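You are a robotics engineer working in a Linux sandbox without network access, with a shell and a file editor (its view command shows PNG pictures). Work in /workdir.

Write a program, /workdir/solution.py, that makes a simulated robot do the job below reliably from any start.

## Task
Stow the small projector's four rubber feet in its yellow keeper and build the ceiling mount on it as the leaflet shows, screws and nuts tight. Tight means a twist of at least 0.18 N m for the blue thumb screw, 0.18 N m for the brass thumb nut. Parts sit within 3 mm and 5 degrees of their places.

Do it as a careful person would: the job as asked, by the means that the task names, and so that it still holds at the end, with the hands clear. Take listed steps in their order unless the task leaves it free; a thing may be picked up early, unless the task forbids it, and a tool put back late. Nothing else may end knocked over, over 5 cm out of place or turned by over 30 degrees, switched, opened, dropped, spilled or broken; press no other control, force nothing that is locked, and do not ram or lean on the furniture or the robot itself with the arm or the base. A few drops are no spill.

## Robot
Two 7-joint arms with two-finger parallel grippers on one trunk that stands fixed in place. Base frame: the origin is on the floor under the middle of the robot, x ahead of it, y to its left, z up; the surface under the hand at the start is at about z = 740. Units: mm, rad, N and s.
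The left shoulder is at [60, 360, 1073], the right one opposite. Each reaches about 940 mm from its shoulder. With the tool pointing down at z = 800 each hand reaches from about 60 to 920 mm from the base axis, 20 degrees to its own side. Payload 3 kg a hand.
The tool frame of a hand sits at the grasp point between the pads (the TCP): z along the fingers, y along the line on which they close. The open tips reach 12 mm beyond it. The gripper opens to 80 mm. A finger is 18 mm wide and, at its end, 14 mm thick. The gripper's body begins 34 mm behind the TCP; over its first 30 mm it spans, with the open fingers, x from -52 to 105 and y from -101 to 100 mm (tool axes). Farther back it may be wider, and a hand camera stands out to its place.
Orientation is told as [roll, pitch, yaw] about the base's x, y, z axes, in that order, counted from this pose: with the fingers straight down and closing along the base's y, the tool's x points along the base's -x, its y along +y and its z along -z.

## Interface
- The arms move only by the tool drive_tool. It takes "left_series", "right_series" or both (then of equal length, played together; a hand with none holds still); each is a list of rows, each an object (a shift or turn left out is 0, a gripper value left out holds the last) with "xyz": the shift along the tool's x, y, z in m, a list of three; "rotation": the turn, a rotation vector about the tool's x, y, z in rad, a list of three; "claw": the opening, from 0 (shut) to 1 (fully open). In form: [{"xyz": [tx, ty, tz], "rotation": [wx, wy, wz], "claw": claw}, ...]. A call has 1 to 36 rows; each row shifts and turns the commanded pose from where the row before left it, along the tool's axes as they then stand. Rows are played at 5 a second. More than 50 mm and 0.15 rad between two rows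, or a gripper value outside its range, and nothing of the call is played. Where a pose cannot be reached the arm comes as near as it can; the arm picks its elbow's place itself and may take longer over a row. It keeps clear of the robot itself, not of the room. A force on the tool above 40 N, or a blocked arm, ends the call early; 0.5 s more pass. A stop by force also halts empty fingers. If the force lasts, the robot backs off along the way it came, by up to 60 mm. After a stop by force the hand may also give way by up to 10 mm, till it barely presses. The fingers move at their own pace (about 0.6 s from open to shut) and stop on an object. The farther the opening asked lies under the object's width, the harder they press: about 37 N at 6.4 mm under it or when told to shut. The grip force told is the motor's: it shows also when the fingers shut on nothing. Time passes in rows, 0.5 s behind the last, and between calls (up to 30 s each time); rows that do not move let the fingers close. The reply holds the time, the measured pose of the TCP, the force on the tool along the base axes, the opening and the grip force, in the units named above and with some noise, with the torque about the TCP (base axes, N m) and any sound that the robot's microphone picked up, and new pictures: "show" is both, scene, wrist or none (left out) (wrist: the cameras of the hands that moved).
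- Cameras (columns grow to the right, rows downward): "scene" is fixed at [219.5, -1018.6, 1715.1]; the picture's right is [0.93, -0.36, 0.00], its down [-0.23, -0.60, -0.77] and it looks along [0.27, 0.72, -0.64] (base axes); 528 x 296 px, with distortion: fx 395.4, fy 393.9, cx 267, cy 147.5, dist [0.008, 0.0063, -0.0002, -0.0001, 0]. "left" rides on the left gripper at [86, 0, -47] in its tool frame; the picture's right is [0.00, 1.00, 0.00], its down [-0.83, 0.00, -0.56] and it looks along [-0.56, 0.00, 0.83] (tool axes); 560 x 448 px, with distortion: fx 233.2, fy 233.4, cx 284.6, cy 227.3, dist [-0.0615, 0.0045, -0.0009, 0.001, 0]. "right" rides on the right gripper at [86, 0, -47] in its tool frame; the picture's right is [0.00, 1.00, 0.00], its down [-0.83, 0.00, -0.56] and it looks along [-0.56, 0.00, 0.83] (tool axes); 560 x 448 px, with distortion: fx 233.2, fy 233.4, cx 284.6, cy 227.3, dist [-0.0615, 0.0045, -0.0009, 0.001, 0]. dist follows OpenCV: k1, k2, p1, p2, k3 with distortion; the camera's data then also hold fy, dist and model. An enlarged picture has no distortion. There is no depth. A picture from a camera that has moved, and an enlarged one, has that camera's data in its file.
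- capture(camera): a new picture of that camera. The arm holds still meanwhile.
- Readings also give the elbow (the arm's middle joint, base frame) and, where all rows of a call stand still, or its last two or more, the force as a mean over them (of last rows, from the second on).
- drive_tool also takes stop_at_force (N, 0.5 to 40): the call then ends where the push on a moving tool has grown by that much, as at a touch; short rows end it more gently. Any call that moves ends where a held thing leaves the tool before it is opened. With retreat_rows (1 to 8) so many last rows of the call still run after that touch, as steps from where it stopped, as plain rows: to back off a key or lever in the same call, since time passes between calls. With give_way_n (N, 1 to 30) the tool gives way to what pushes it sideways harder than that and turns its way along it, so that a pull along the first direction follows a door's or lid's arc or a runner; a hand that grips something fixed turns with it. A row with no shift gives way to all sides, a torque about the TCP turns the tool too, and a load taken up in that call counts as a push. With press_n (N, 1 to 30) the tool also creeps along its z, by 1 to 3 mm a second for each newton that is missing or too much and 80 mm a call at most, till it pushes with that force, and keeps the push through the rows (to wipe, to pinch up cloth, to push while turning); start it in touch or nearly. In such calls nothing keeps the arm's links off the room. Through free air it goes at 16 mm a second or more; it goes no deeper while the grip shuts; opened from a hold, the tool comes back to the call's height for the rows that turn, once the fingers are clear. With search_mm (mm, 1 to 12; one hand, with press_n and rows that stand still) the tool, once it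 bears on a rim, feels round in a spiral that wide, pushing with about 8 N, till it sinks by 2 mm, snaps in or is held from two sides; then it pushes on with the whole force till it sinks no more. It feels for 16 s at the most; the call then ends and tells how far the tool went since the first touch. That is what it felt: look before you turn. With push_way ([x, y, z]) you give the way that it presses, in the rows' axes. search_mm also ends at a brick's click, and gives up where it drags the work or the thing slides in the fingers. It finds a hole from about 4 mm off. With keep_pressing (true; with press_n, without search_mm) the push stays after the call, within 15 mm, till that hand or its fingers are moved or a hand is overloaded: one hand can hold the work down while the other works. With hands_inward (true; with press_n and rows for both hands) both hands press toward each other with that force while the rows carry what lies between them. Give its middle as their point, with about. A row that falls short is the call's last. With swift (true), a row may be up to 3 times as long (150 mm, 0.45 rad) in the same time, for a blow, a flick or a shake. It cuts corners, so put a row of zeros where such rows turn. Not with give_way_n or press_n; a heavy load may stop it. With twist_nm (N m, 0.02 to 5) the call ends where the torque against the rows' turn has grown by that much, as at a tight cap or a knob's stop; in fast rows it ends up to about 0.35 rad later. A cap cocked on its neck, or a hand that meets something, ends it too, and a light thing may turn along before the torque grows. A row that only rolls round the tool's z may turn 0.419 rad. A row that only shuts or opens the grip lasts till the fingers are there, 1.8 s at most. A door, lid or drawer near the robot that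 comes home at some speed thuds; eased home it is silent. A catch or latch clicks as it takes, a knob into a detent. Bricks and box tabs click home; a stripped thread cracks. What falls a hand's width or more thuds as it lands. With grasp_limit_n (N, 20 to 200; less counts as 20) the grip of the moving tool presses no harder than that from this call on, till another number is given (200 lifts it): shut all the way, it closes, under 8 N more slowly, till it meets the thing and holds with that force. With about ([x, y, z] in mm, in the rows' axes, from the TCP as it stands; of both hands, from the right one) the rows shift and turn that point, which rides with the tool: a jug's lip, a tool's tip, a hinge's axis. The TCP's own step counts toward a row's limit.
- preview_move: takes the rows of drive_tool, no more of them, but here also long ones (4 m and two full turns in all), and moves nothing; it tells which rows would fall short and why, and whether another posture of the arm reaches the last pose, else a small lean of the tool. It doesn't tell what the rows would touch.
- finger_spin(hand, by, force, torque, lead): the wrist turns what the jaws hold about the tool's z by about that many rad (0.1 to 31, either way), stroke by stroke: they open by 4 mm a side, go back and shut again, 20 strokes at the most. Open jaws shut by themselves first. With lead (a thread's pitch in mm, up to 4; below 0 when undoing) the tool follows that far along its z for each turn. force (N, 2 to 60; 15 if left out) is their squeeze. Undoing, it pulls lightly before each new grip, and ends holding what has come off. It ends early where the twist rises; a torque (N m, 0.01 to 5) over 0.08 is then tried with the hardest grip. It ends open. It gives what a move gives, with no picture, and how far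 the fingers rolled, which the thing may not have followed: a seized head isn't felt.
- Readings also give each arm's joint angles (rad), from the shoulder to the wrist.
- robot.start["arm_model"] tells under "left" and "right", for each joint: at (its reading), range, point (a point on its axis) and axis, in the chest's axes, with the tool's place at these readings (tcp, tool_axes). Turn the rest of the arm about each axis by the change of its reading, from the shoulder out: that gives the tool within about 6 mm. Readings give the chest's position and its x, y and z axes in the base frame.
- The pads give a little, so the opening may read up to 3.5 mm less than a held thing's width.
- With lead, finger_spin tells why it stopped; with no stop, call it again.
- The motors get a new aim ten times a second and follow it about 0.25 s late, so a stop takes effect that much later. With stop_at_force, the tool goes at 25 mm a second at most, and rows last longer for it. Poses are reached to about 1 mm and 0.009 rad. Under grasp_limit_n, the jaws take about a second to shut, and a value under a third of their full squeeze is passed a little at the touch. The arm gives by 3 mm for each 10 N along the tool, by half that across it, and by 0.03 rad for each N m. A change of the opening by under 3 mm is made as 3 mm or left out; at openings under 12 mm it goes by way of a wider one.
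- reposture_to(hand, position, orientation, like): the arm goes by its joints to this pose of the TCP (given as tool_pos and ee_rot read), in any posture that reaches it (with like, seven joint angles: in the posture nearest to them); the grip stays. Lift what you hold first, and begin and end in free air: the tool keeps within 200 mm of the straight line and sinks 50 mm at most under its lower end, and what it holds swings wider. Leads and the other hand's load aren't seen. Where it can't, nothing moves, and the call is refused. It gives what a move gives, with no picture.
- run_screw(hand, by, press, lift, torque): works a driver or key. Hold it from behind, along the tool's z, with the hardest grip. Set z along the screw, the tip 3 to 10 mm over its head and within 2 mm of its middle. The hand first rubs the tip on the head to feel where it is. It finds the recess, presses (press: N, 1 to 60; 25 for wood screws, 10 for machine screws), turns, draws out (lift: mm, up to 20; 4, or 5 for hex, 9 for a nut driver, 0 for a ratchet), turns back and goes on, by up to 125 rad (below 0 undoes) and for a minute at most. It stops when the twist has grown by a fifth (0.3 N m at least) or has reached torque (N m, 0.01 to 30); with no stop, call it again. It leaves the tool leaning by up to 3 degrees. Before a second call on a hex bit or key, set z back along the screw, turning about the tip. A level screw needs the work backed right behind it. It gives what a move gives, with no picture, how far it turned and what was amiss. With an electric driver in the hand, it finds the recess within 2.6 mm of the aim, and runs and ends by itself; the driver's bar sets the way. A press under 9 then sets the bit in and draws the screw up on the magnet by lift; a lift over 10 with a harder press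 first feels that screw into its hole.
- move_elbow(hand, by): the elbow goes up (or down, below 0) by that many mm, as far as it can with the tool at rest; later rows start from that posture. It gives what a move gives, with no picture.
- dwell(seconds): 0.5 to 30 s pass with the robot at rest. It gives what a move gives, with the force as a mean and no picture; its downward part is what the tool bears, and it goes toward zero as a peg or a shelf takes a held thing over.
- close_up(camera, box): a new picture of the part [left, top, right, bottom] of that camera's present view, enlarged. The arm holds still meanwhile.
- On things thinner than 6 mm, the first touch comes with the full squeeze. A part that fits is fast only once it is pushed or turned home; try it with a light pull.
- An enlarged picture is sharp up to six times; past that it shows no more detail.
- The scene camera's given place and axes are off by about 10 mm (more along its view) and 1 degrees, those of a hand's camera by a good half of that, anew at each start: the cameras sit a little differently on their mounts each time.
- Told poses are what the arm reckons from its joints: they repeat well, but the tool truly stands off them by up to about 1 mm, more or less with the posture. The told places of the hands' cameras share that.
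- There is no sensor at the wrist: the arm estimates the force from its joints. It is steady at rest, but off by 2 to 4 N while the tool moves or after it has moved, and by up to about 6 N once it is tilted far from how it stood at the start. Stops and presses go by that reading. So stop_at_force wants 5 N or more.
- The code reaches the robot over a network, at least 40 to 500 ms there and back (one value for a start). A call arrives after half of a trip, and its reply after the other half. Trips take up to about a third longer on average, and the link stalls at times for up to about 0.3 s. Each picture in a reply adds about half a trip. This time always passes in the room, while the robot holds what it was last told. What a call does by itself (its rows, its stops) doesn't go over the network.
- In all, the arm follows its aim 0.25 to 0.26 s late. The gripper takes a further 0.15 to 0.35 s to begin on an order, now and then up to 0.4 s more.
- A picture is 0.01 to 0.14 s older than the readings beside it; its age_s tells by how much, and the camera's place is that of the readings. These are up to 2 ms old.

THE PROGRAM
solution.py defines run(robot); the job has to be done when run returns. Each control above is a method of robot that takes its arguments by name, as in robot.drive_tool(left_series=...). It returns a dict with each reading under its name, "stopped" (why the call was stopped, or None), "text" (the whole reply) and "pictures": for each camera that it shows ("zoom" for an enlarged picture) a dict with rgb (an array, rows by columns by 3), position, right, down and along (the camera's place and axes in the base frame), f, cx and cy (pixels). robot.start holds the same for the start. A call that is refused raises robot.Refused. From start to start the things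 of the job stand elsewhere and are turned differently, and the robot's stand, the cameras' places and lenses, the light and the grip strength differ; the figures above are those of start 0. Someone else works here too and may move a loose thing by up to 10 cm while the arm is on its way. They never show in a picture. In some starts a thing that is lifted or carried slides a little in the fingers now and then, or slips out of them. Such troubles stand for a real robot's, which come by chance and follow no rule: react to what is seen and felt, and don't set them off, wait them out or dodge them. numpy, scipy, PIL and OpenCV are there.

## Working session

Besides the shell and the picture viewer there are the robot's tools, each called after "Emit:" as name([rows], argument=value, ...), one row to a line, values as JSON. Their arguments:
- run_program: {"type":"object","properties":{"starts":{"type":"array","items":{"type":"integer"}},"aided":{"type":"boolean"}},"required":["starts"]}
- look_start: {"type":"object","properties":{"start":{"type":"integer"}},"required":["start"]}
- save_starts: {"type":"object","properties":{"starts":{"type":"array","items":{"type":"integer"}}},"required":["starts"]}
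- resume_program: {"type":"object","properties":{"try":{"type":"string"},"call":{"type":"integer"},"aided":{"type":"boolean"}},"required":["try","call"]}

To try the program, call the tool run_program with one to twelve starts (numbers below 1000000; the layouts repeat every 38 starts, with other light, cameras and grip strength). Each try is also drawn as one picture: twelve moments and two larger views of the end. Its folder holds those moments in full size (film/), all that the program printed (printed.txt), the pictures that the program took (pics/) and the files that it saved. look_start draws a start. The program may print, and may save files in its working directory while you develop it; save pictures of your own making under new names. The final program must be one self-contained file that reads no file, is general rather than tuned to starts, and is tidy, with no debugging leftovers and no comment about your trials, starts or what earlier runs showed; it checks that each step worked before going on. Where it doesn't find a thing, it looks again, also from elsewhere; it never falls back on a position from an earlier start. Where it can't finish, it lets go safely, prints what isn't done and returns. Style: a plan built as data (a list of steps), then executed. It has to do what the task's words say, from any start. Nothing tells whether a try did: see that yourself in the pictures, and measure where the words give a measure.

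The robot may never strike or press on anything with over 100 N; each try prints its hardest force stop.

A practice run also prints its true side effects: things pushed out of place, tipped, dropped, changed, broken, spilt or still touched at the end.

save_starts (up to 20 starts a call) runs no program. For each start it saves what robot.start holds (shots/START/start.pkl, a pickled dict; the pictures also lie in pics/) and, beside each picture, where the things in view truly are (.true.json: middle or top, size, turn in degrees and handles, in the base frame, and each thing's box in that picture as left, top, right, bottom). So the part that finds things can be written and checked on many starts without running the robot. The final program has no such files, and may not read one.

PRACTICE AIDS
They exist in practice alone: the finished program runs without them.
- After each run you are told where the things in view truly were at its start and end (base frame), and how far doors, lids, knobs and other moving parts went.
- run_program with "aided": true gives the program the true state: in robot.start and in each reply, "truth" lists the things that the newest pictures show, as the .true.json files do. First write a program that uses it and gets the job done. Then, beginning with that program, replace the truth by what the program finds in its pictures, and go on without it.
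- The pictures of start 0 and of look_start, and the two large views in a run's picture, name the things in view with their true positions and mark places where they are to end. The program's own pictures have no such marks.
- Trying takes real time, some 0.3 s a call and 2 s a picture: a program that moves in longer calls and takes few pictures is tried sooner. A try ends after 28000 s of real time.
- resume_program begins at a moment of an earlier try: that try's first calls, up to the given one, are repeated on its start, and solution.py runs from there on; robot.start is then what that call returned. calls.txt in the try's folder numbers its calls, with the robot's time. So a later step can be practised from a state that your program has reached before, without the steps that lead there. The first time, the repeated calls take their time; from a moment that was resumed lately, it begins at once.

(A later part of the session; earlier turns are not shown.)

View /workdir/m1.png

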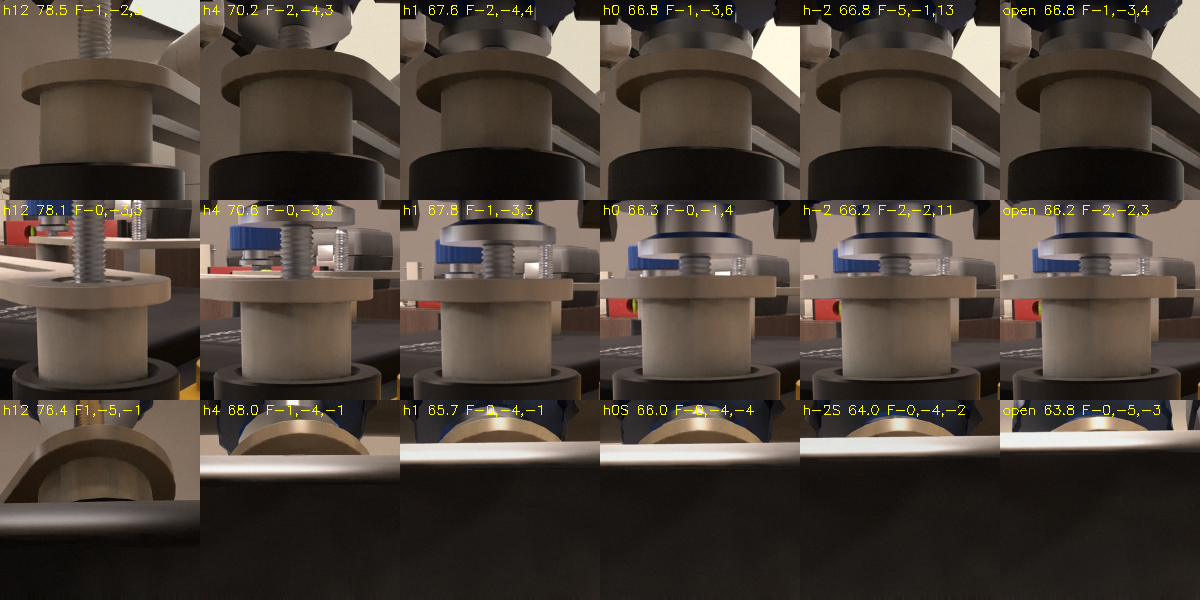

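```bash
cd /workdir; wc -l src/* dev/*
```

```text
    321 src/a_geometry.py
    245 src/b_models.py
    251 src/c_vision.py
     97 src/d_arm.py
    162 src/e_hand.py
    123 src/f_scene.py
    224 src/g_search.py
    367 src/h_planner.py
     45 src/i_plan.py
    252 src/j_scout.py
    296 src/k_work.py
     10 src/l_run.py
      0 dev/D0.pkl
      1 dev/M0.pkl
     46 dev/ba0.py
      2 dev/build.sh
      9 dev/c1.py
     16 dev/c2.py
     19 dev/c3.py
     70 dev/cal.pkl
     24 dev/ck.py
     19 dev/col1.py
     13 dev/col2.py
     35 dev/collect1.py
     43 dev/collect2.py
     12 dev/d1.py
      2 dev/dall.sh
      3 dev/ed.py
     20 dev/env.py
     22 dev/exp1.py
     56 dev/exp2.py
      3 dev/from.sh
      1 dev/from.txt
    116 dev/h.py
     56 dev/lib0.py
      4 dev/log.sh
      9 dev/m1.py
     22 dev/m2.py
     21 dev/m3.py
     34 dev/m4.py
     22 dev/m5.py
     18 dev/m6.py
      7 dev/m7.py
     19 dev/m8.py
     40 dev/meas.py
     16 dev/mont.py
     10 dev/mos.py
     22 dev/ortho.py
     26 dev/ov.py
     19 dev/plan.py
      0 dev/scenes
     13 dev/show.py
     30 dev/sim.py
     14 dev/sv.py
     16 dev/t.py
     11 dev/t1.py
      7 dev/t2.py
     26 dev/tune.py
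      1 dev/upto.py
     12 dev/x1.py
      5 dev/x2.py
     15 dev/x3.py
     18 dev/x4.py
   3438 totalwc: dev/scenes: Is a directory
```

```bash
cd /workdir; cat src/a_geometry.py src/b_models.py
```

```text
"""Stow a projector's rubber feet and build the ceiling mount on it.

Every part is described by a small solid model. The hand cameras are calibrated on the yellow keeper, the
parts are found by colour and measured by fitting their models to edges, and a planner picks grasps that
are within reach and clear of everything on the table. Units: mm, rad, N.
"""
from collections import Counter, namedtuple
from contextlib import contextmanager, suppress
from dataclasses import dataclass
from itertools import chain

import cv2
import numpy as np
from scipy.optimize import least_squares
from scipy.spatial.transform import Rotation

cv2.setNumThreads(1)


# ---------------------------------------------------------------------------------------------- geometry

X, Y, Z = np.eye(3)
DOWN = np.diag([-1.0, 1.0, -1.0])
rad = np.radians


def unit(v):
    v = np.asarray(v, float)
    return v / np.maximum(np.linalg.norm(v, axis=-1, keepdims=True), 1e-12)


def dot(a, b):
    return (a * b).sum(-1)


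def wrap(angle):
    return (angle + np.pi) % (2 * np.pi) - np.pi


def rotation(axis, angle):
    """Rotation matrices about one unit axis, for an angle or an array of angles."""
    k = np.array([[0, -axis[2], axis[1]], [axis[2], 0, -axis[0]], [-axis[1], axis[0], 0]], float)
    angle = np.asarray(angle, float)[..., None, None]
    return np.eye(3) + np.sin(angle) * k + (1 - np.cos(angle)) * (k @ k)


def frame(position=(0, 0, 0), axes=np.eye(3)):
    axes, position = np.asarray(axes, float), np.asarray(position, float)
    pose = np.zeros(np.broadcast_shapes(axes.shape[:-2], position.shape[:-1]) + (4, 4))
    pose[..., :3, :3], pose[..., :3, 3], pose[..., 3, 3] = axes, position, 1
    return pose


def shift(x=0.0, y=0.0, z=0.0):
    return frame((x, y, z))


def turn(axis, angle):
    return frame(axes=rotation(axis, angle))


def inverse(pose):
    axes = np.swapaxes(pose[..., :3, :3], -1, -2)
    return frame(-(axes @ pose[..., :3, 3:])[..., 0], axes)


def apply(pose, points):
    return np.asarray(points, float) @ pose[:3, :3].T + pose[:3, 3]


def carried(poses, spheres):
    """Spheres (x, y, z, radius) given in a frame, for each of some poses of that frame."""
    points = spheres[..., :3] @ np.swapaxes(poses[:, :3, :3], 1, 2) + poses[:, None, :3, 3]
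    return np.dstack([points, np.broadcast_to(spheres[..., 3], points.shape[:2])])


def from_twist(twist):
    return frame(twist[:3], Rotation.from_rotvec(twist[3:]).as_matrix())


def to_twist(pose):
    return np.r_[pose[:3, 3], Rotation.from_matrix(pose[:3, :3]).as_rotvec()]


def apart(a, b):
    """Distance and angle between two poses."""
    twist = to_twist(inverse(a) @ b)
    return np.linalg.norm(twist[:3]), np.linalg.norm(twist[3:])


def between(a, b, share):
    return a @ from_twist(share * to_twist(inverse(a) @ b))


def angle_between(a, b):
    return np.arccos(np.clip(dot(unit(a), unit(b)), -1, 1))


def swing(a, b):
    """The shortest rotation that takes direction a to direction b."""
    axis = np.cross(unit(a), unit(b))
    if np.linalg.norm(axis) < 1e-9:
        axis = np.cross(a, [0.36, 0.48, 0.8])
    return rotation(unit(axis), angle_between(a, b))


def heading(pose):
    return np.arctan2(pose[1, 0], pose[0, 0])


def circle(x, y, radius):
    a = np.linspace(0, 2 * np.pi, 72, endpoint=False)
    return np.c_[x + radius * np.cos(a), y + radius * np.sin(a)]


def arc(x, y, radius, first, last):
    a = np.linspace(first, last, 16)
    return np.c_[x + radius * np.cos(a), y + radius * np.sin(a)]


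def rectangle(half_x, half_y, corner=0.0):
    signs = [(1, 1), (-1, 1), (-1, -1), (1, -1)]
    if not corner:
        return np.array(signs) * [half_x, half_y]
    return np.vstack([arc(sx * (half_x - corner), sy * (half_y - corner), corner, k * np.pi / 2, (k + 1) * np.pi / 2)
                      for k, (sx, sy) in enumerate(signs)])


def slot(line, radius):
    """The outline round a line of points."""
    line = np.asarray(line, float)
    ways = unit(np.gradient(line, axis=0))
    right = radius * np.c_[ways[:, 1], -ways[:, 0]]
    first, last = np.arctan2(*right[[0, -1]].T[::-1])
    return np.vstack([line + right, arc(*line[-1], radius, last, last + np.pi),
                      (line - right)[::-1], arc(*line[0], radius, first + np.pi, first + 2 * np.pi)])


class Solids:
    """A set of upright prisms with rounded corners (boxes and cylinders), each in a frame of its own."""

    SIDES = np.arange(16) * np.pi / 8
    NORMALS = np.vstack([np.c_[np.cos(SIDES), np.sin(SIDES), np.zeros(16)], Z, -Z])

    def __init__(self, poses=(), sizes=()):
        self.poses = np.reshape(poses, (-1, 4, 4)).astype(float)
        self.sizes = np.reshape(sizes, (-1, 4)).astype(float)  # three half sizes and the corner radius

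    def __len__(self):
        return len(self.sizes)

    def __add__(self, other):
        return Solids(np.vstack([self.poses, other.poses]), np.vstack([self.sizes, other.sizes]))

    def moved(self, pose):
        return Solids(pose @ self.poses, self.sizes)

    def local(self, points):
        return (points[None] - self.poses[:, None, :3, 3]) @ self.poses[:, :3, :3]

    def distances(self, points):
        """Signed distance from each solid (rows) to each point (columns)."""
        over = np.abs(self.local(np.asarray(points, float))) - self.sizes[:, None, :3]
        corner = self.sizes[:, None, 3]
        x, y, z = over[..., 0] + corner, over[..., 1] + corner, over[..., 2]
        side = np.hypot(np.maximum(x, 0), np.maximum(y, 0)) + np.minimum(np.maximum(x, y), 0) - corner
        return np.hypot(np.maximum(side, 0), np.maximum(z, 0)) + np.minimum(np.maximum(side, z), 0)

    def distance(self, points):
        return self.distances(points).min(0, initial=1e3)

    def near(self, point, radius):
        keep = self.distances([point])[:, 0] < radius
        return Solids(self.poses[keep], self.sizes[keep])

    def bounds(self):
        """The lowest and the highest corner of a box in base axes round each solid."""
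        axes, corner = self.poses[:, :3, :3], self.sizes[:, 3:]
        core = self.sizes[:, :3] - corner * [1, 1, 0]
        half = (np.abs(axes) @ core[..., None])[..., 0] + corner * np.hypot(axes[..., 0], axes[..., 1])
        return self.poses[:, :3, 3] - half, self.poses[:, :3, 3] + half

    def room(self, spheres, most):
        """The narrowest gap, up to most, between the solids and each group of spheres (groups x spheres x 4)."""
        flat = spheres.reshape(-1, 4)
        gaps = np.full(len(flat), float(most))
        low, high = (np.ascontiguousarray((flat[:, :3] + side * (flat[:, 3:] + most)).T) for side in (-1, 1))
        starts, ends = self.bounds()
        for k in np.flatnonzero(((starts < high.max(1, initial=-1e9)) & (ends > low.min(1, initial=1e9))).all(1)):
            near = np.flatnonzero(low[2] < ends[k, 2])
            for axis in (0, 1):
                near = near[(low[axis, near] < ends[k, axis]) & (high[axis, near] > starts[k, axis])]
            gap = Solids(self.poses[k], self.sizes[k]).distances(flat[near, :3])[0] - flat[near, 3]
            gaps[near] = np.minimum(gaps[near], gap)
        return gaps.reshape(spheres.shape[:2]).min(1, initial=most)

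    def hits(self, eye, points, shrink=0.25):
        """For each ray from the eye to a point, the share of its length at which it first meets a solid."""
        if not len(self) or not len(points):
            return np.full(len(points), np.inf)
        corner = self.sizes[:, 3:]
        core = np.c_[self.sizes[:, :2] - corner, self.sizes[:, 2]]
        reach = core @ np.abs(self.NORMALS).T + 0.98 * corner * (self.NORMALS[:, 2] == 0) - shrink
        origin = self.local(np.array([eye]))
        room = (reach[:, None] - origin @ self.NORMALS.T).astype(np.float32)
        rate = ((self.local(points) - origin) @ self.NORMALS.T).astype(np.float32)
        rate[np.abs(rate) < 1e-6] = 1e-6
        share = room / rate
        enter = np.where(rate < 0, share, 0).max(-1)
        leave = np.where(rate > 0, share, np.inf).min(-1)
        return np.where((enter < leave) & (enter > 0), enter, np.inf).min(0)

    def hulls(self):
        """The corner points of each solid."""
        a = self.SIDES + np.pi / 16
        way = np.c_[np.cos(a), np.sin(a)]
        corner = self.sizes[:, None, 3:]
        ring = np.sign(way) * (self.sizes[:, None, :2] - corner) + corner * way
        height = np.broadcast_to(self.sizes[:, None, 2:3], ring.shape[:2] + (1,))
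        points = np.hstack([np.dstack([ring, height]), np.dstack([ring, -height])])
        return points @ np.swapaxes(self.poses[:, :3, :3], 1, 2) + self.poses[:, None, :3, 3]


def block(low, high, corner=0.0, at=np.eye(4)):
    low, high = np.array(low, float), np.array(high, float)
    return Solids(at @ frame((low + high) / 2), np.r_[(high - low) / 2, corner])


def cylinder(radius, z0, z1, at=np.eye(4)):
    return block((-radius, -radius, z0), (radius, radius, z1), radius, at)


class Shape:
    """A rigid model: solids that hide and collide, and the edges that show in a picture."""

    def __init__(self, spacing=1.5):
        self.spacing = spacing
        self.solids = Solids()
        self.edges = np.zeros((0, 13))  # point, tangent, the two face normals, 1 if rounded
        self.cones = []

    def add(self, *solids):
        self.solids = sum(solids, self.solids)
        return self

    def edge(self, at, points, tangents, one, other, rounded=False):
        vectors = [np.broadcast_to(v, points.shape) @ at[:3, :3].T for v in (tangents, one, other)]
        self.edges = np.vstack([self.edges, np.c_[np.hstack([apply(at, points)] + vectors), [rounded] * len(points)]])

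    def lathe(self, profile, at=np.eye(4), solid=True):
        """A turned body. The profile lists (radius, height) with the material on its left; a third figure is the
        radius of a rounded edge, which shows only as an outline."""
        fillets = [corner[2] if len(corner) > 2 else 0 for corner in profile]
        profile = np.array([corner[:2] for corner in profile], float)
        ways = unit(np.diff(profile, axis=0))
        for corner, fillet, before, after in zip(profile[1:-1], fillets[1:], ways, ways[1:]):
            if before[0] * after[1] - before[1] * after[0] > 0.4:
                r, z = corner + 0.27 * fillet * (after - before)
                a = np.linspace(0, 2 * np.pi, max(20, int(2 * np.pi * r / self.spacing)), endpoint=False)
                out = np.c_[np.cos(a), np.sin(a), 0 * a]
                self.edge(at, r * out + z * Z, np.cross(Z, out), before[1] * out - before[0] * Z,
                          after[1] * out - after[0] * Z, fillet > 0)
        for (r0, z0), (r1, z1), low, high in zip(profile, profile[1:], fillets, fillets[1:]):
            if z1 - z0 > 1.2:
                self.cones.append((at, r0, z0 + low, r1, z1 - high))
            if solid and z1 > z0:
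                self.add(cylinder(min(r0, r1), z0 + 0.3 * low, z1 - 0.3 * high, at))
        return self

    def wall(self, outline, z0, z1, at=np.eye(4), hole=False, foot=True):
        """The edges of an outline (anticlockwise) drawn out from z0 to z1; a hole shows only its near rim."""
        outline = np.asarray(outline, float)
        outline = outline[np.linalg.norm(outline - np.roll(outline, 1, 0), axis=1) > 1e-6]
        steps = np.roll(outline, -1, 0) - outline
        lengths = np.linalg.norm(steps, axis=1)
        ends = np.cumsum(lengths)
        count = max(16, int(ends[-1] / self.spacing))
        along = (np.arange(count) + 0.5) * ends[-1] / count
        k = np.searchsorted(ends, along)
        ways = np.c_[unit(steps), 0 * lengths]
        points = np.c_[outline[k], 0 * k] + ways[k] * (along - ends[k] + lengths[k])[:, None]
        out = np.cross(ways, Z)
        self.edge(at, points + z1 * Z, ways[k], Z, Z if hole else out[k])
        if foot:
            self.edge(at, points + z0 * Z, ways[k], -Z, -Z if hole else out[k])
        if not hole and z1 - z0 > 4:
            heights = np.arange(z0 + 1, z1 - 0.5, self.spacing)
            for i in np.flatnonzero(np.cross(np.roll(ways, 1, 0), ways)[:, 2] > 0.6):
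                self.edge(at, np.r_[outline[i], 0] + heights[:, None] * Z, Z, out[i - 1], out[i])
        return self

    def box(self, low, high, corner=0.0, at=np.eye(4), foot=True):
        low, high = np.array(low, float), np.array(high, float)
        outline = rectangle(*(high - low)[:2] / 2, corner) + (high + low)[:2] / 2
        return self.wall(outline, low[2], high[2], at, foot=foot).add(block(low, high, corner, at))

    def include(self, other, at=np.eye(4)):
        e = other.edges
        turned = [e[:, k:k + 3] @ at[:3, :3].T for k in (3, 6, 9)]
        self.edges = np.vstack([self.edges, np.hstack([apply(at, e[:, :3])] + turned + [e[:, 12:]])])
        self.cones += [(at @ cone[0],) + cone[1:] for cone in other.cones]
        return self.add(other.solids.moved(at))

    def facing(self, eye):
        """Points and tangents of the edges and outlines that face an eye given in the model's frame."""
        e = self.edges
        sight = unit(eye - e[:, :3])
        one, other = dot(sight, e[:, 6:9]), dot(sight, e[:, 9:12])
        seen = (np.maximum(one, other) > 0.03) & ((e[:, 12] == 0) | (np.minimum(one, other) < 0))
        found = [e[seen, :6]]
        for at, r0, z0, r1, z1 in self.cones:
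            x, y, z = apply(inverse(at), eye)
            touch = (r0 + (z - z0) * (r1 - r0) / (z1 - z0)) / max(np.hypot(x, y), 1e-6)
            if abs(touch) < 0.9:
                count = max(1, int((z1 - z0) / self.spacing * 1.5))
                share = (np.arange(count)[:, None] + 0.5) / count
                for a in np.arctan2(y, x) + np.array([-1, 1]) * np.arccos(touch):
                    low, high = apply(at, [[r * np.cos(a), r * np.sin(a), h] for r, h in ((r0, z0), (r1, z1))])
                    found.append(np.c_[low + share * (high - low), np.tile(unit(high - low), (count, 1))])
        found = np.vstack(found)
        return found[:, :3], found[:, 3:]
# ------------------------------------------------------------------------------------------------ models

SOCKETS = [(100, 72), (100, -72), (-100, -72), (-100, 72)]
RINGS = [(x, -82.4) for x in (-54, -18, 18, 54)]
DECK, PLATEAU, RING_FLOOR, SOCKET_FLOOR = 80.0, 88.0, 82.0, 89.0
ARM_TOP, DISC_TOP, STUD_X = 108.0, 111.0, 56.0
CHEEK, PIN_HEIGHT = 18.6, 27.0
SPINS = turn(Z, np.arange(24) * np.pi / 12)
HALVES, FIXED = SPINS[::12], SPINS[:1]


def keeper_shape():
    shape = Shape(1.5).box((-69, -95.4, RING_FLOOR - 0.5), (69, -69.4, RING_FLOOR), foot=False)
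    for x, y in RINGS:
        shape.lathe([(11.77, 0), (11.77, 5.8), (9.68, 5.8), (9.68, 5)], shift(x, y, RING_FLOOR), solid=False)
        shape.add(cylinder(11.77, 0, 5.8, shift(x, y, RING_FLOOR)))
    return shape


def projector_shape():
    shape = keeper_shape().add(block((-130, -105, 0), (130, 105, DECK - 3), 14),
                               block((-126, -101, DECK - 3), (126, 101, DECK), 14),
                               block((-77.5, -56, DECK), (77.5, 56, PLATEAU), 10),
                               cylinder(35, 105, 127, shift(72, 0, 42) @ turn(X, np.pi / 2)))
    for x, y in SOCKETS:
        shape.lathe([(12.75, DECK), (12.75, 93.8, 0.6), (9.8, 93.8), (9.8, 93)], shift(x, y), solid=False)
        shape.add(cylinder(12.75, DECK, SOCKET_FLOOR, shift(x, y)))
        for k in range(8):
            shape.add(block((9.3, -4.5, SOCKET_FLOOR), (12.3, 4.5, 94), 0, shift(x, y) @ turn(Z, k * np.pi / 4)))
        for radius in (4.8, 2.65):
            shape.wall(circle(x, y, radius), SOCKET_FLOOR, 89.3, hole=True, foot=False)
    return shape


def foot_shape():
    return Shape(1.0).lathe([(0, 0), (8.2, 0, 1.5), (8.2, 16.8, 2.0), (0, 16.8)])


def spacer_shape():
    return Shape(1.0).lathe([(2.75, 1), (2.75, 0), (8.28, 0, 1.2), (8.28, 16.1), (5.4, 16.1), (4.65, 18.6),
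                             (2.75, 18.6), (2.75, 17.6)])


def screw_shape():
    return Shape(1.0).lathe([(0, -22.3), (1.7, -22.3), (2.25, -21.4), (2.25, 0), (8.4, 0), (8.4, 2.1), (4.9, 2.1), (4.9, 7),
                             (12.7, 7, 0.9), (12.7, 19, 0.9), (0, 19)])


def nut_shape():
    return Shape(1.0).lathe([(3, 1), (3, 0), (7.2, 0), (7.2, 5.4), (13.05, 5.4), (12.55, 15.9), (3, 15.9), (3, 15)])


def pin_shape():
    return Shape(1.0).lathe([(0, -46), (1.7, -46), (3.55, -42), (3.55, 0), (9, 0), (9, 3), (7.45, 7), (7.45, 22),
                             (9, 26), (9, 29), (8, 30), (0, 30)])


def arm_shape():
    hole, width = np.array([44.0, 72.0]), 11.5
    a, quarter = np.arctan2(hole[1], hole[0]), np.pi / 2
    shape = Shape(1.5).wall(np.vstack([arc(hole[0], -hole[1], width, -a - quarter, quarter - a), [[width / np.sin(a), 0]],
                                       arc(*hole, width, a - quarter, a + quarter),
                                       arc(0, 0, width, a + quarter, 3 * quarter - a)]), -3, 0)
    for side in (-1, 1):
        end = hole * [1, side]
        shape.wall(circle(*end, 6), -3, 0, hole=True).wall(slot([0.24 * end, 0.75 * end], 2.6), -3, 0, hole=True)
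        shape.add(block((-width, -width, -3), (np.hypot(*hole) + width, width, 0), width, turn(Z, side * a)))
    return shape.lathe([(2.95, 0), (2.95, 14.7), (2.35, 15.5), (0, 15.5)]).add(block((-5, -7, -20), (5, 7, -3)))


def disc_shape():
    shape = Shape(2.0).lathe([(0, -3), (75, -3), (75, 0), (0, 0)])
    for half in (np.eye(4), turn(Z, np.pi)):
        cheek = half @ turn(X, np.pi / 2)
        shape.wall(circle(STUD_X, 0, 4.3), -3, 0, half, hole=True)
        shape.wall(np.vstack([[[-18.5, 0], [18.5, 0]], arc(0, 27, 18.5, 0, np.pi)]), 15.7, CHEEK, cheek)
        shape.wall(circle(0, PIN_HEIGHT, 4.5), 15.7, CHEEK, cheek, hole=True)
        shape.add(block((-18.5, 0, 15.7), (18.5, 27, CHEEK), 0, cheek), cylinder(18.5, 15.7, CHEEK, cheek @ shift(y=27)))
        shape.box((15.7, -15.7, 0), (18.5, 15.7, 12), at=half)
        radii = np.linspace(36.3, 63, 9)
        for middle in (52, 78, 104, 130):
            a = rad(middle - 0.72 * (radii - 49.5))
            shape.wall(slot(np.c_[radii * np.cos(a), radii * np.sin(a)], 2.95), -3, 0, half, hole=True)
    return shape


def post_shape():
    shape = Shape(2.0).box((-45, -25, 77), (45, 25, 88), 7).box((-14.8, -14.8, 0), (14.8, 14.8, 77))
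    for x in (-32, 32):
        shape.wall(slot([(x, -9), (x, 9)], 3.5), 77, 88, hole=True)
    return shape.wall(circle(0, 0, 4.6), -14.8, 14.8, shift(z=PIN_HEIGHT) @ turn(X, np.pi / 2), hole=True)


def screw_tray_shape():
    shape = Shape(3.0).box((-76.2, -95.1, 0), (76.2, 95.1, 7))
    for y in (-69, -23, 23, 69):
        shape.lathe([(7.3, 7), (7.3, 32.2), (3.4, 32.2), (3.4, 31)], shift(48.4, y)).add(cylinder(2.5, 7, 12, shift(1, y)))
    return shape.add(cylinder(2.5, 7, 12, shift(-49, 23)), cylinder(2.5, 7, 12, shift(-49, 69)),
                     block((-34, -63, 7), (-11, -42, 26)))


def arm_tray_shape():
    shape = Shape(3.0).box((-94.8, -71.8, 0), (94.8, 71.8, 6.2))
    for x, y in rectangle(72, 57.7):
        shape.lathe([(8.8, 6.2), (8.8, 24), (5.2, 24), (5.2, 26.6), (0, 26.6)], shift(x, y))
    return shape


def stand_shape():
    shape = Shape(2.0).box((-35, -35, 0), (35, 35, 6.3)).wall(rectangle(18.4, 18.4), 6.3, 17.4, foot=False)
    return shape.wall(rectangle(16, 16), 6.3, 17.4, hole=True, foot=False).add(
        *(block((16, -18.4, 6.3), (18.4, 18.4, 17.4), 0, side) for side in SPINS[::6]))


def leaflet_shape():
    board = turn(Y, rad(27))
    return Shape(6.0).wall(rectangle(150, 212) + [150, 0], -1, 0, board @ turn(Y, -np.pi / 2), foot=False).add(
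        block((0, -212, 0), (6, 212, 300), 0, board))


def balls(low, high, radius):
    """Spheres (x, y, z, radius) that line a box from inside."""
    steps = [np.linspace(a + radius, b - radius, int(np.ceil((b - a - 2 * radius) / (1.5 * radius))) + 1)
             for a, b in zip(low, high)]
    index = np.indices([len(s) for s in steps]).reshape(3, -1).T
    index = index[((index == 0) | (index == index.max(0))).any(1)]
    return np.c_[np.array([s[k] for s, k in zip(steps, index.T)]).T, np.full(len(index), radius)]


FINGER_BOXES = [((-8.8, 0, -6), (8.8, 14, 12.2), 3.5), ((-10, 3, -22), (10, 21, -6), 6), ((-11, 5, -36), (11, 27, -20), 7)]
FINGER = np.vstack([balls(*box) for box in FINGER_BOXES])
PALM = np.vstack([balls((-26, -102, -58), (26, 102, -34), 12), balls((-32, -102, -102), (32, 102, -50), 22),
                  balls((-54, -18, -82), (-26, 18, -44), 12), balls((68, -24, -70), (107, 24, -29), 12),
                  [[38, 0, -76, 18], [58, 0, -66, 18], [0, 0, -120, 48], [0, 0, -160, 50], [0, 0, -215, 55]]])


def finger_balls(gap):
    return np.vstack([(FINGER + [0, gap / 2, 0, 0]) * [1, side, 1, 1] for side in (1, -1)])


def hand_solids(gap):
    """What hides the view of the hand's own camera."""
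    return sum((block(low, high, 0, turn(Z, half) @ shift(y=gap / 2)) for low, high, _ in FINGER_BOXES
                for half in (0, np.pi)), block((-26, -102, -100), (26, 102, -34)))


PAD_MIDDLE, TIP = 3.4, 12.2  # along the tool's z
JAW_PLAY = 9.0  # how much wider than a thing the jaws open
Grip = namedtuple('Grip', 'tool width cost square')


def grips(centre, width, angles, backs=(0,), cost=0.0, about=FIXED, square=True):
    """Grips that close along y on a centre: they lean about y by the angles and may be drawn back a little."""
    return [Grip(frame(centre) @ spun @ turn(Y, rad(angle)) @ frame(axes=DOWN) @ shift(z=-PAD_MIDDLE - back),
                 width, cost + (back / 8) ** 2, square and angle == 0) for spun in about for angle in angles for back in backs]


class Kind:
    """What all things of one sort share: shape, colour, symmetries, grips and the ways to lie.

    leans: how it rests on a level surface; tilts: how else it may be found; painted: the heights between which it
    has its colour; holds: the grips to try (a kind without any stands level on the table).
    """

    def __init__(self, name, shape, colour, turns=FIXED, holds=(), leans=((Y, 0),), tilts=(), painted=(-99, 130)):
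        self.name, self.shape, self.colour, self.turns = name, shape, colour, turns
        self.grips = [grip for grip in holds if shape.solids.room(
            carried(grip.tool[None], np.vstack([PALM, finger_balls(grip.width + JAW_PLAY)])), 2)[0] > 1]
        self.round = len(turns) > 2
        self.proof = 0.62 if holds else 0.5  # the merit from which a find counts
        corners = shape.solids.hulls().reshape(-1, 3)
        self.middle = (corners.min(0) + corners.max(0)) / 2
        self.radius = np.linalg.norm(corners - self.middle, axis=1).max()
        self.rests = [self.resting(turn(axis, rad(angle))) for axis, angle in leans]
        leans = np.array([turn(axis, rad(angle)) for axis, angle in [*leans, *tilts]])
        self.attitudes = (SPINS[:, None] @ leans).reshape(-1, 4, 4)
        low, high = corners.min(0), corners.max(0)
        margin, count = 6 + self.radius / 20, int(np.clip(2 * self.radius, 60, 240))
        points = np.random.default_rng(0).uniform(low - margin, high + margin, (30000, 3))
        distance = shape.solids.distance(points)
        skin = np.vstack([shape.edges[::1 + len(shape.edges) // 80, :3], points[np.abs(distance + 0.3) < 0.3][:30]])
        self.balls = np.c_[skin, np.zeros(len(skin))]
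        distance = np.maximum(distance, np.maximum(painted[0] - points[:, 2], points[:, 2] - painted[1]))
        self.inner = points[distance < -0.4][:count]  # points that have its colour, and points around it that don't
        if high[2] - low[2] < 50 and not self.round:
            points[:, 2] = np.median(self.inner[:, 2])
            distance = shape.solids.distance(points)
        self.outer = points[(distance > 3) & (distance < margin)][:count]

    def resting(self, lean):
        """The leaning pose that has the middle over the origin and the lowest point at height zero."""
        x, y, _ = apply(lean, self.middle)
        return shift(-x, -y, -self.shape.solids.moved(lean).bounds()[0][:, 2].min()) @ lean


AROUND = range(-135, 136, 15)
STANDS_OR_LIES = ((Y, 0), (Y, 90))
TUMBLED = ((Y, 180), (Y, 45), (Y, 135))
QUARTER = turn(Z, [np.pi / 2])


def end_grips(low, high, backs):
    """Grips on the two ends of a turned part, to get it out of a narrow place."""
    return grips((0, 0, (low + high) / 2), high - low, [0], backs, 0.5, turn(X, [np.pi / 2, -np.pi / 2]), square=False)


FOOT = Kind('rubber foot', foot_shape(), 'dark', SPINS,
            grips((0, 0, 11.5), 16.4, AROUND, (2, 4.5, 7.5)) + end_grips(0, 16.8, (2.5, 6)), STANDS_OR_LIES)
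SPACER = Kind('spacer', spacer_shape(), 'white', SPINS,
              grips((0, 0, 11), 16.7, AROUND, (2, 4.5, 7.5)) + end_grips(0, 18.6, (2.5, 6)), STANDS_OR_LIES, TUMBLED)
SCREW = Kind('thumb screw', screw_shape(), 'blue', SPINS,
             grips((0, 0, 13), 25.8, AROUND, (0, 3, 6)) + end_grips(-22.3, 19, (0, 3.5)),
             ((Y, 90),), ((Y, 0), (Y, 70), (Y, 110), (Y, 180)), (7, 19))
NUT = Kind('thumb nut', nut_shape(), 'yellow', SPINS,
           grips((0, 0, 10.5), 26.4, AROUND, (1, 3.5, 6)) + end_grips(0, 15.9, (1, 5, 9)), STANDS_OR_LIES, TUMBLED)
PIN = Kind('locking pin', pin_shape(), 'red', SPINS, grips((0, 0, 15), 16.0, AROUND, (0, 3, 6)),
           ((Y, 82.6),), ((Y, 90),), (0, 30))
ARM = Kind('mount arm', arm_shape(), 'white', FIXED,
           grips((0, 0, 9), 5.9, [0], [1.5], about=SPINS) + grips((0, 0, 12.5), 5.9, [-20, 20], cost=0.3, about=SPINS[::2])
           + grips((0, 0, 13.8), 5.9, [-40, 40], cost=0.8, about=SPINS[::2]),
           ((Y, 18.6),), ((Y, 0), (X, 10), (X, -10)), (-3, 0))
DISC = Kind('mount disc', disc_shape(), 'white', HALVES,
            grips((0, 0, 30), 37.2, range(-60, 61, 10))
            + grips((0, 17.1, 24), 37.0, range(-60, 61, 15), cost=1.5, about=QUARTER)
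            + grips((0, -17.1, 24), 37.0, range(-60, 61, 15), cost=1.5, about=QUARTER))
POST = Kind('drop post', post_shape(), 'white', HALVES,
            grips((0, 0, 81), 50.0, range(-30, 31, 10)) + grips((24, 0, 82.5), 50.0, range(30, 136, 15), cost=0.3)
            + grips((-24, 0, 82.5), 50.0, range(-135, -29, 15), cost=0.3)
            + grips((0, 0, 60), 29.6, [-120, -105, -90, -75, -60, 60, 75, 90, 105, 120], [6], 0.2, QUARTER),
            ((Y, 0), (X, 82.4), (Y, 68.6)), ((X, 36), (Y, 36), (Y, 180)))
PROJECTOR = Kind('projector', projector_shape(), 'dark', painted=(70, 80))
KEEPER = Kind('keeper', keeper_shape(), 'yellow')
SCREW_TRAY = Kind('screw tray', screw_tray_shape(), 'grey')
ARM_TRAY = Kind('arm tray', arm_tray_shape(), 'grey', HALVES)
STAND = Kind('post stand', stand_shape(), 'grey', HALVES)
LEAFLET = Kind('leaflet', leaflet_shape(), 'white')
STOCK = {LEAFLET: 1, DISC: 1, ARM: 2, POST: 1, SCREW_TRAY: 1, ARM_TRAY: 1, STAND: 1, PIN: 1, SCREW: 4, NUT: 2, SPACER: 4,
         FOOT: 4}


# For dragging the projector: grips on each of its sockets, and points all round its sides.
SOCKET_GRIPS = [grips((x, y, 91), 28.5, [0], about=SPINS[::2]) + grips((x, y, 94), 28.5, [-40, -20, 20, 40], about=SPINS[::2])
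                for x, y in SOCKETS]
LABEL = block((-42, -18, PLATEAU), (42, 18, PLATEAU + 10))
FLANKS = Shape(10.0).box((-130, -105, 4), (130, 105, 76), 14).box((37, -127, 4), (107, -105, 40)).edges[:, :4] * [1, 1, 1, 0]
```

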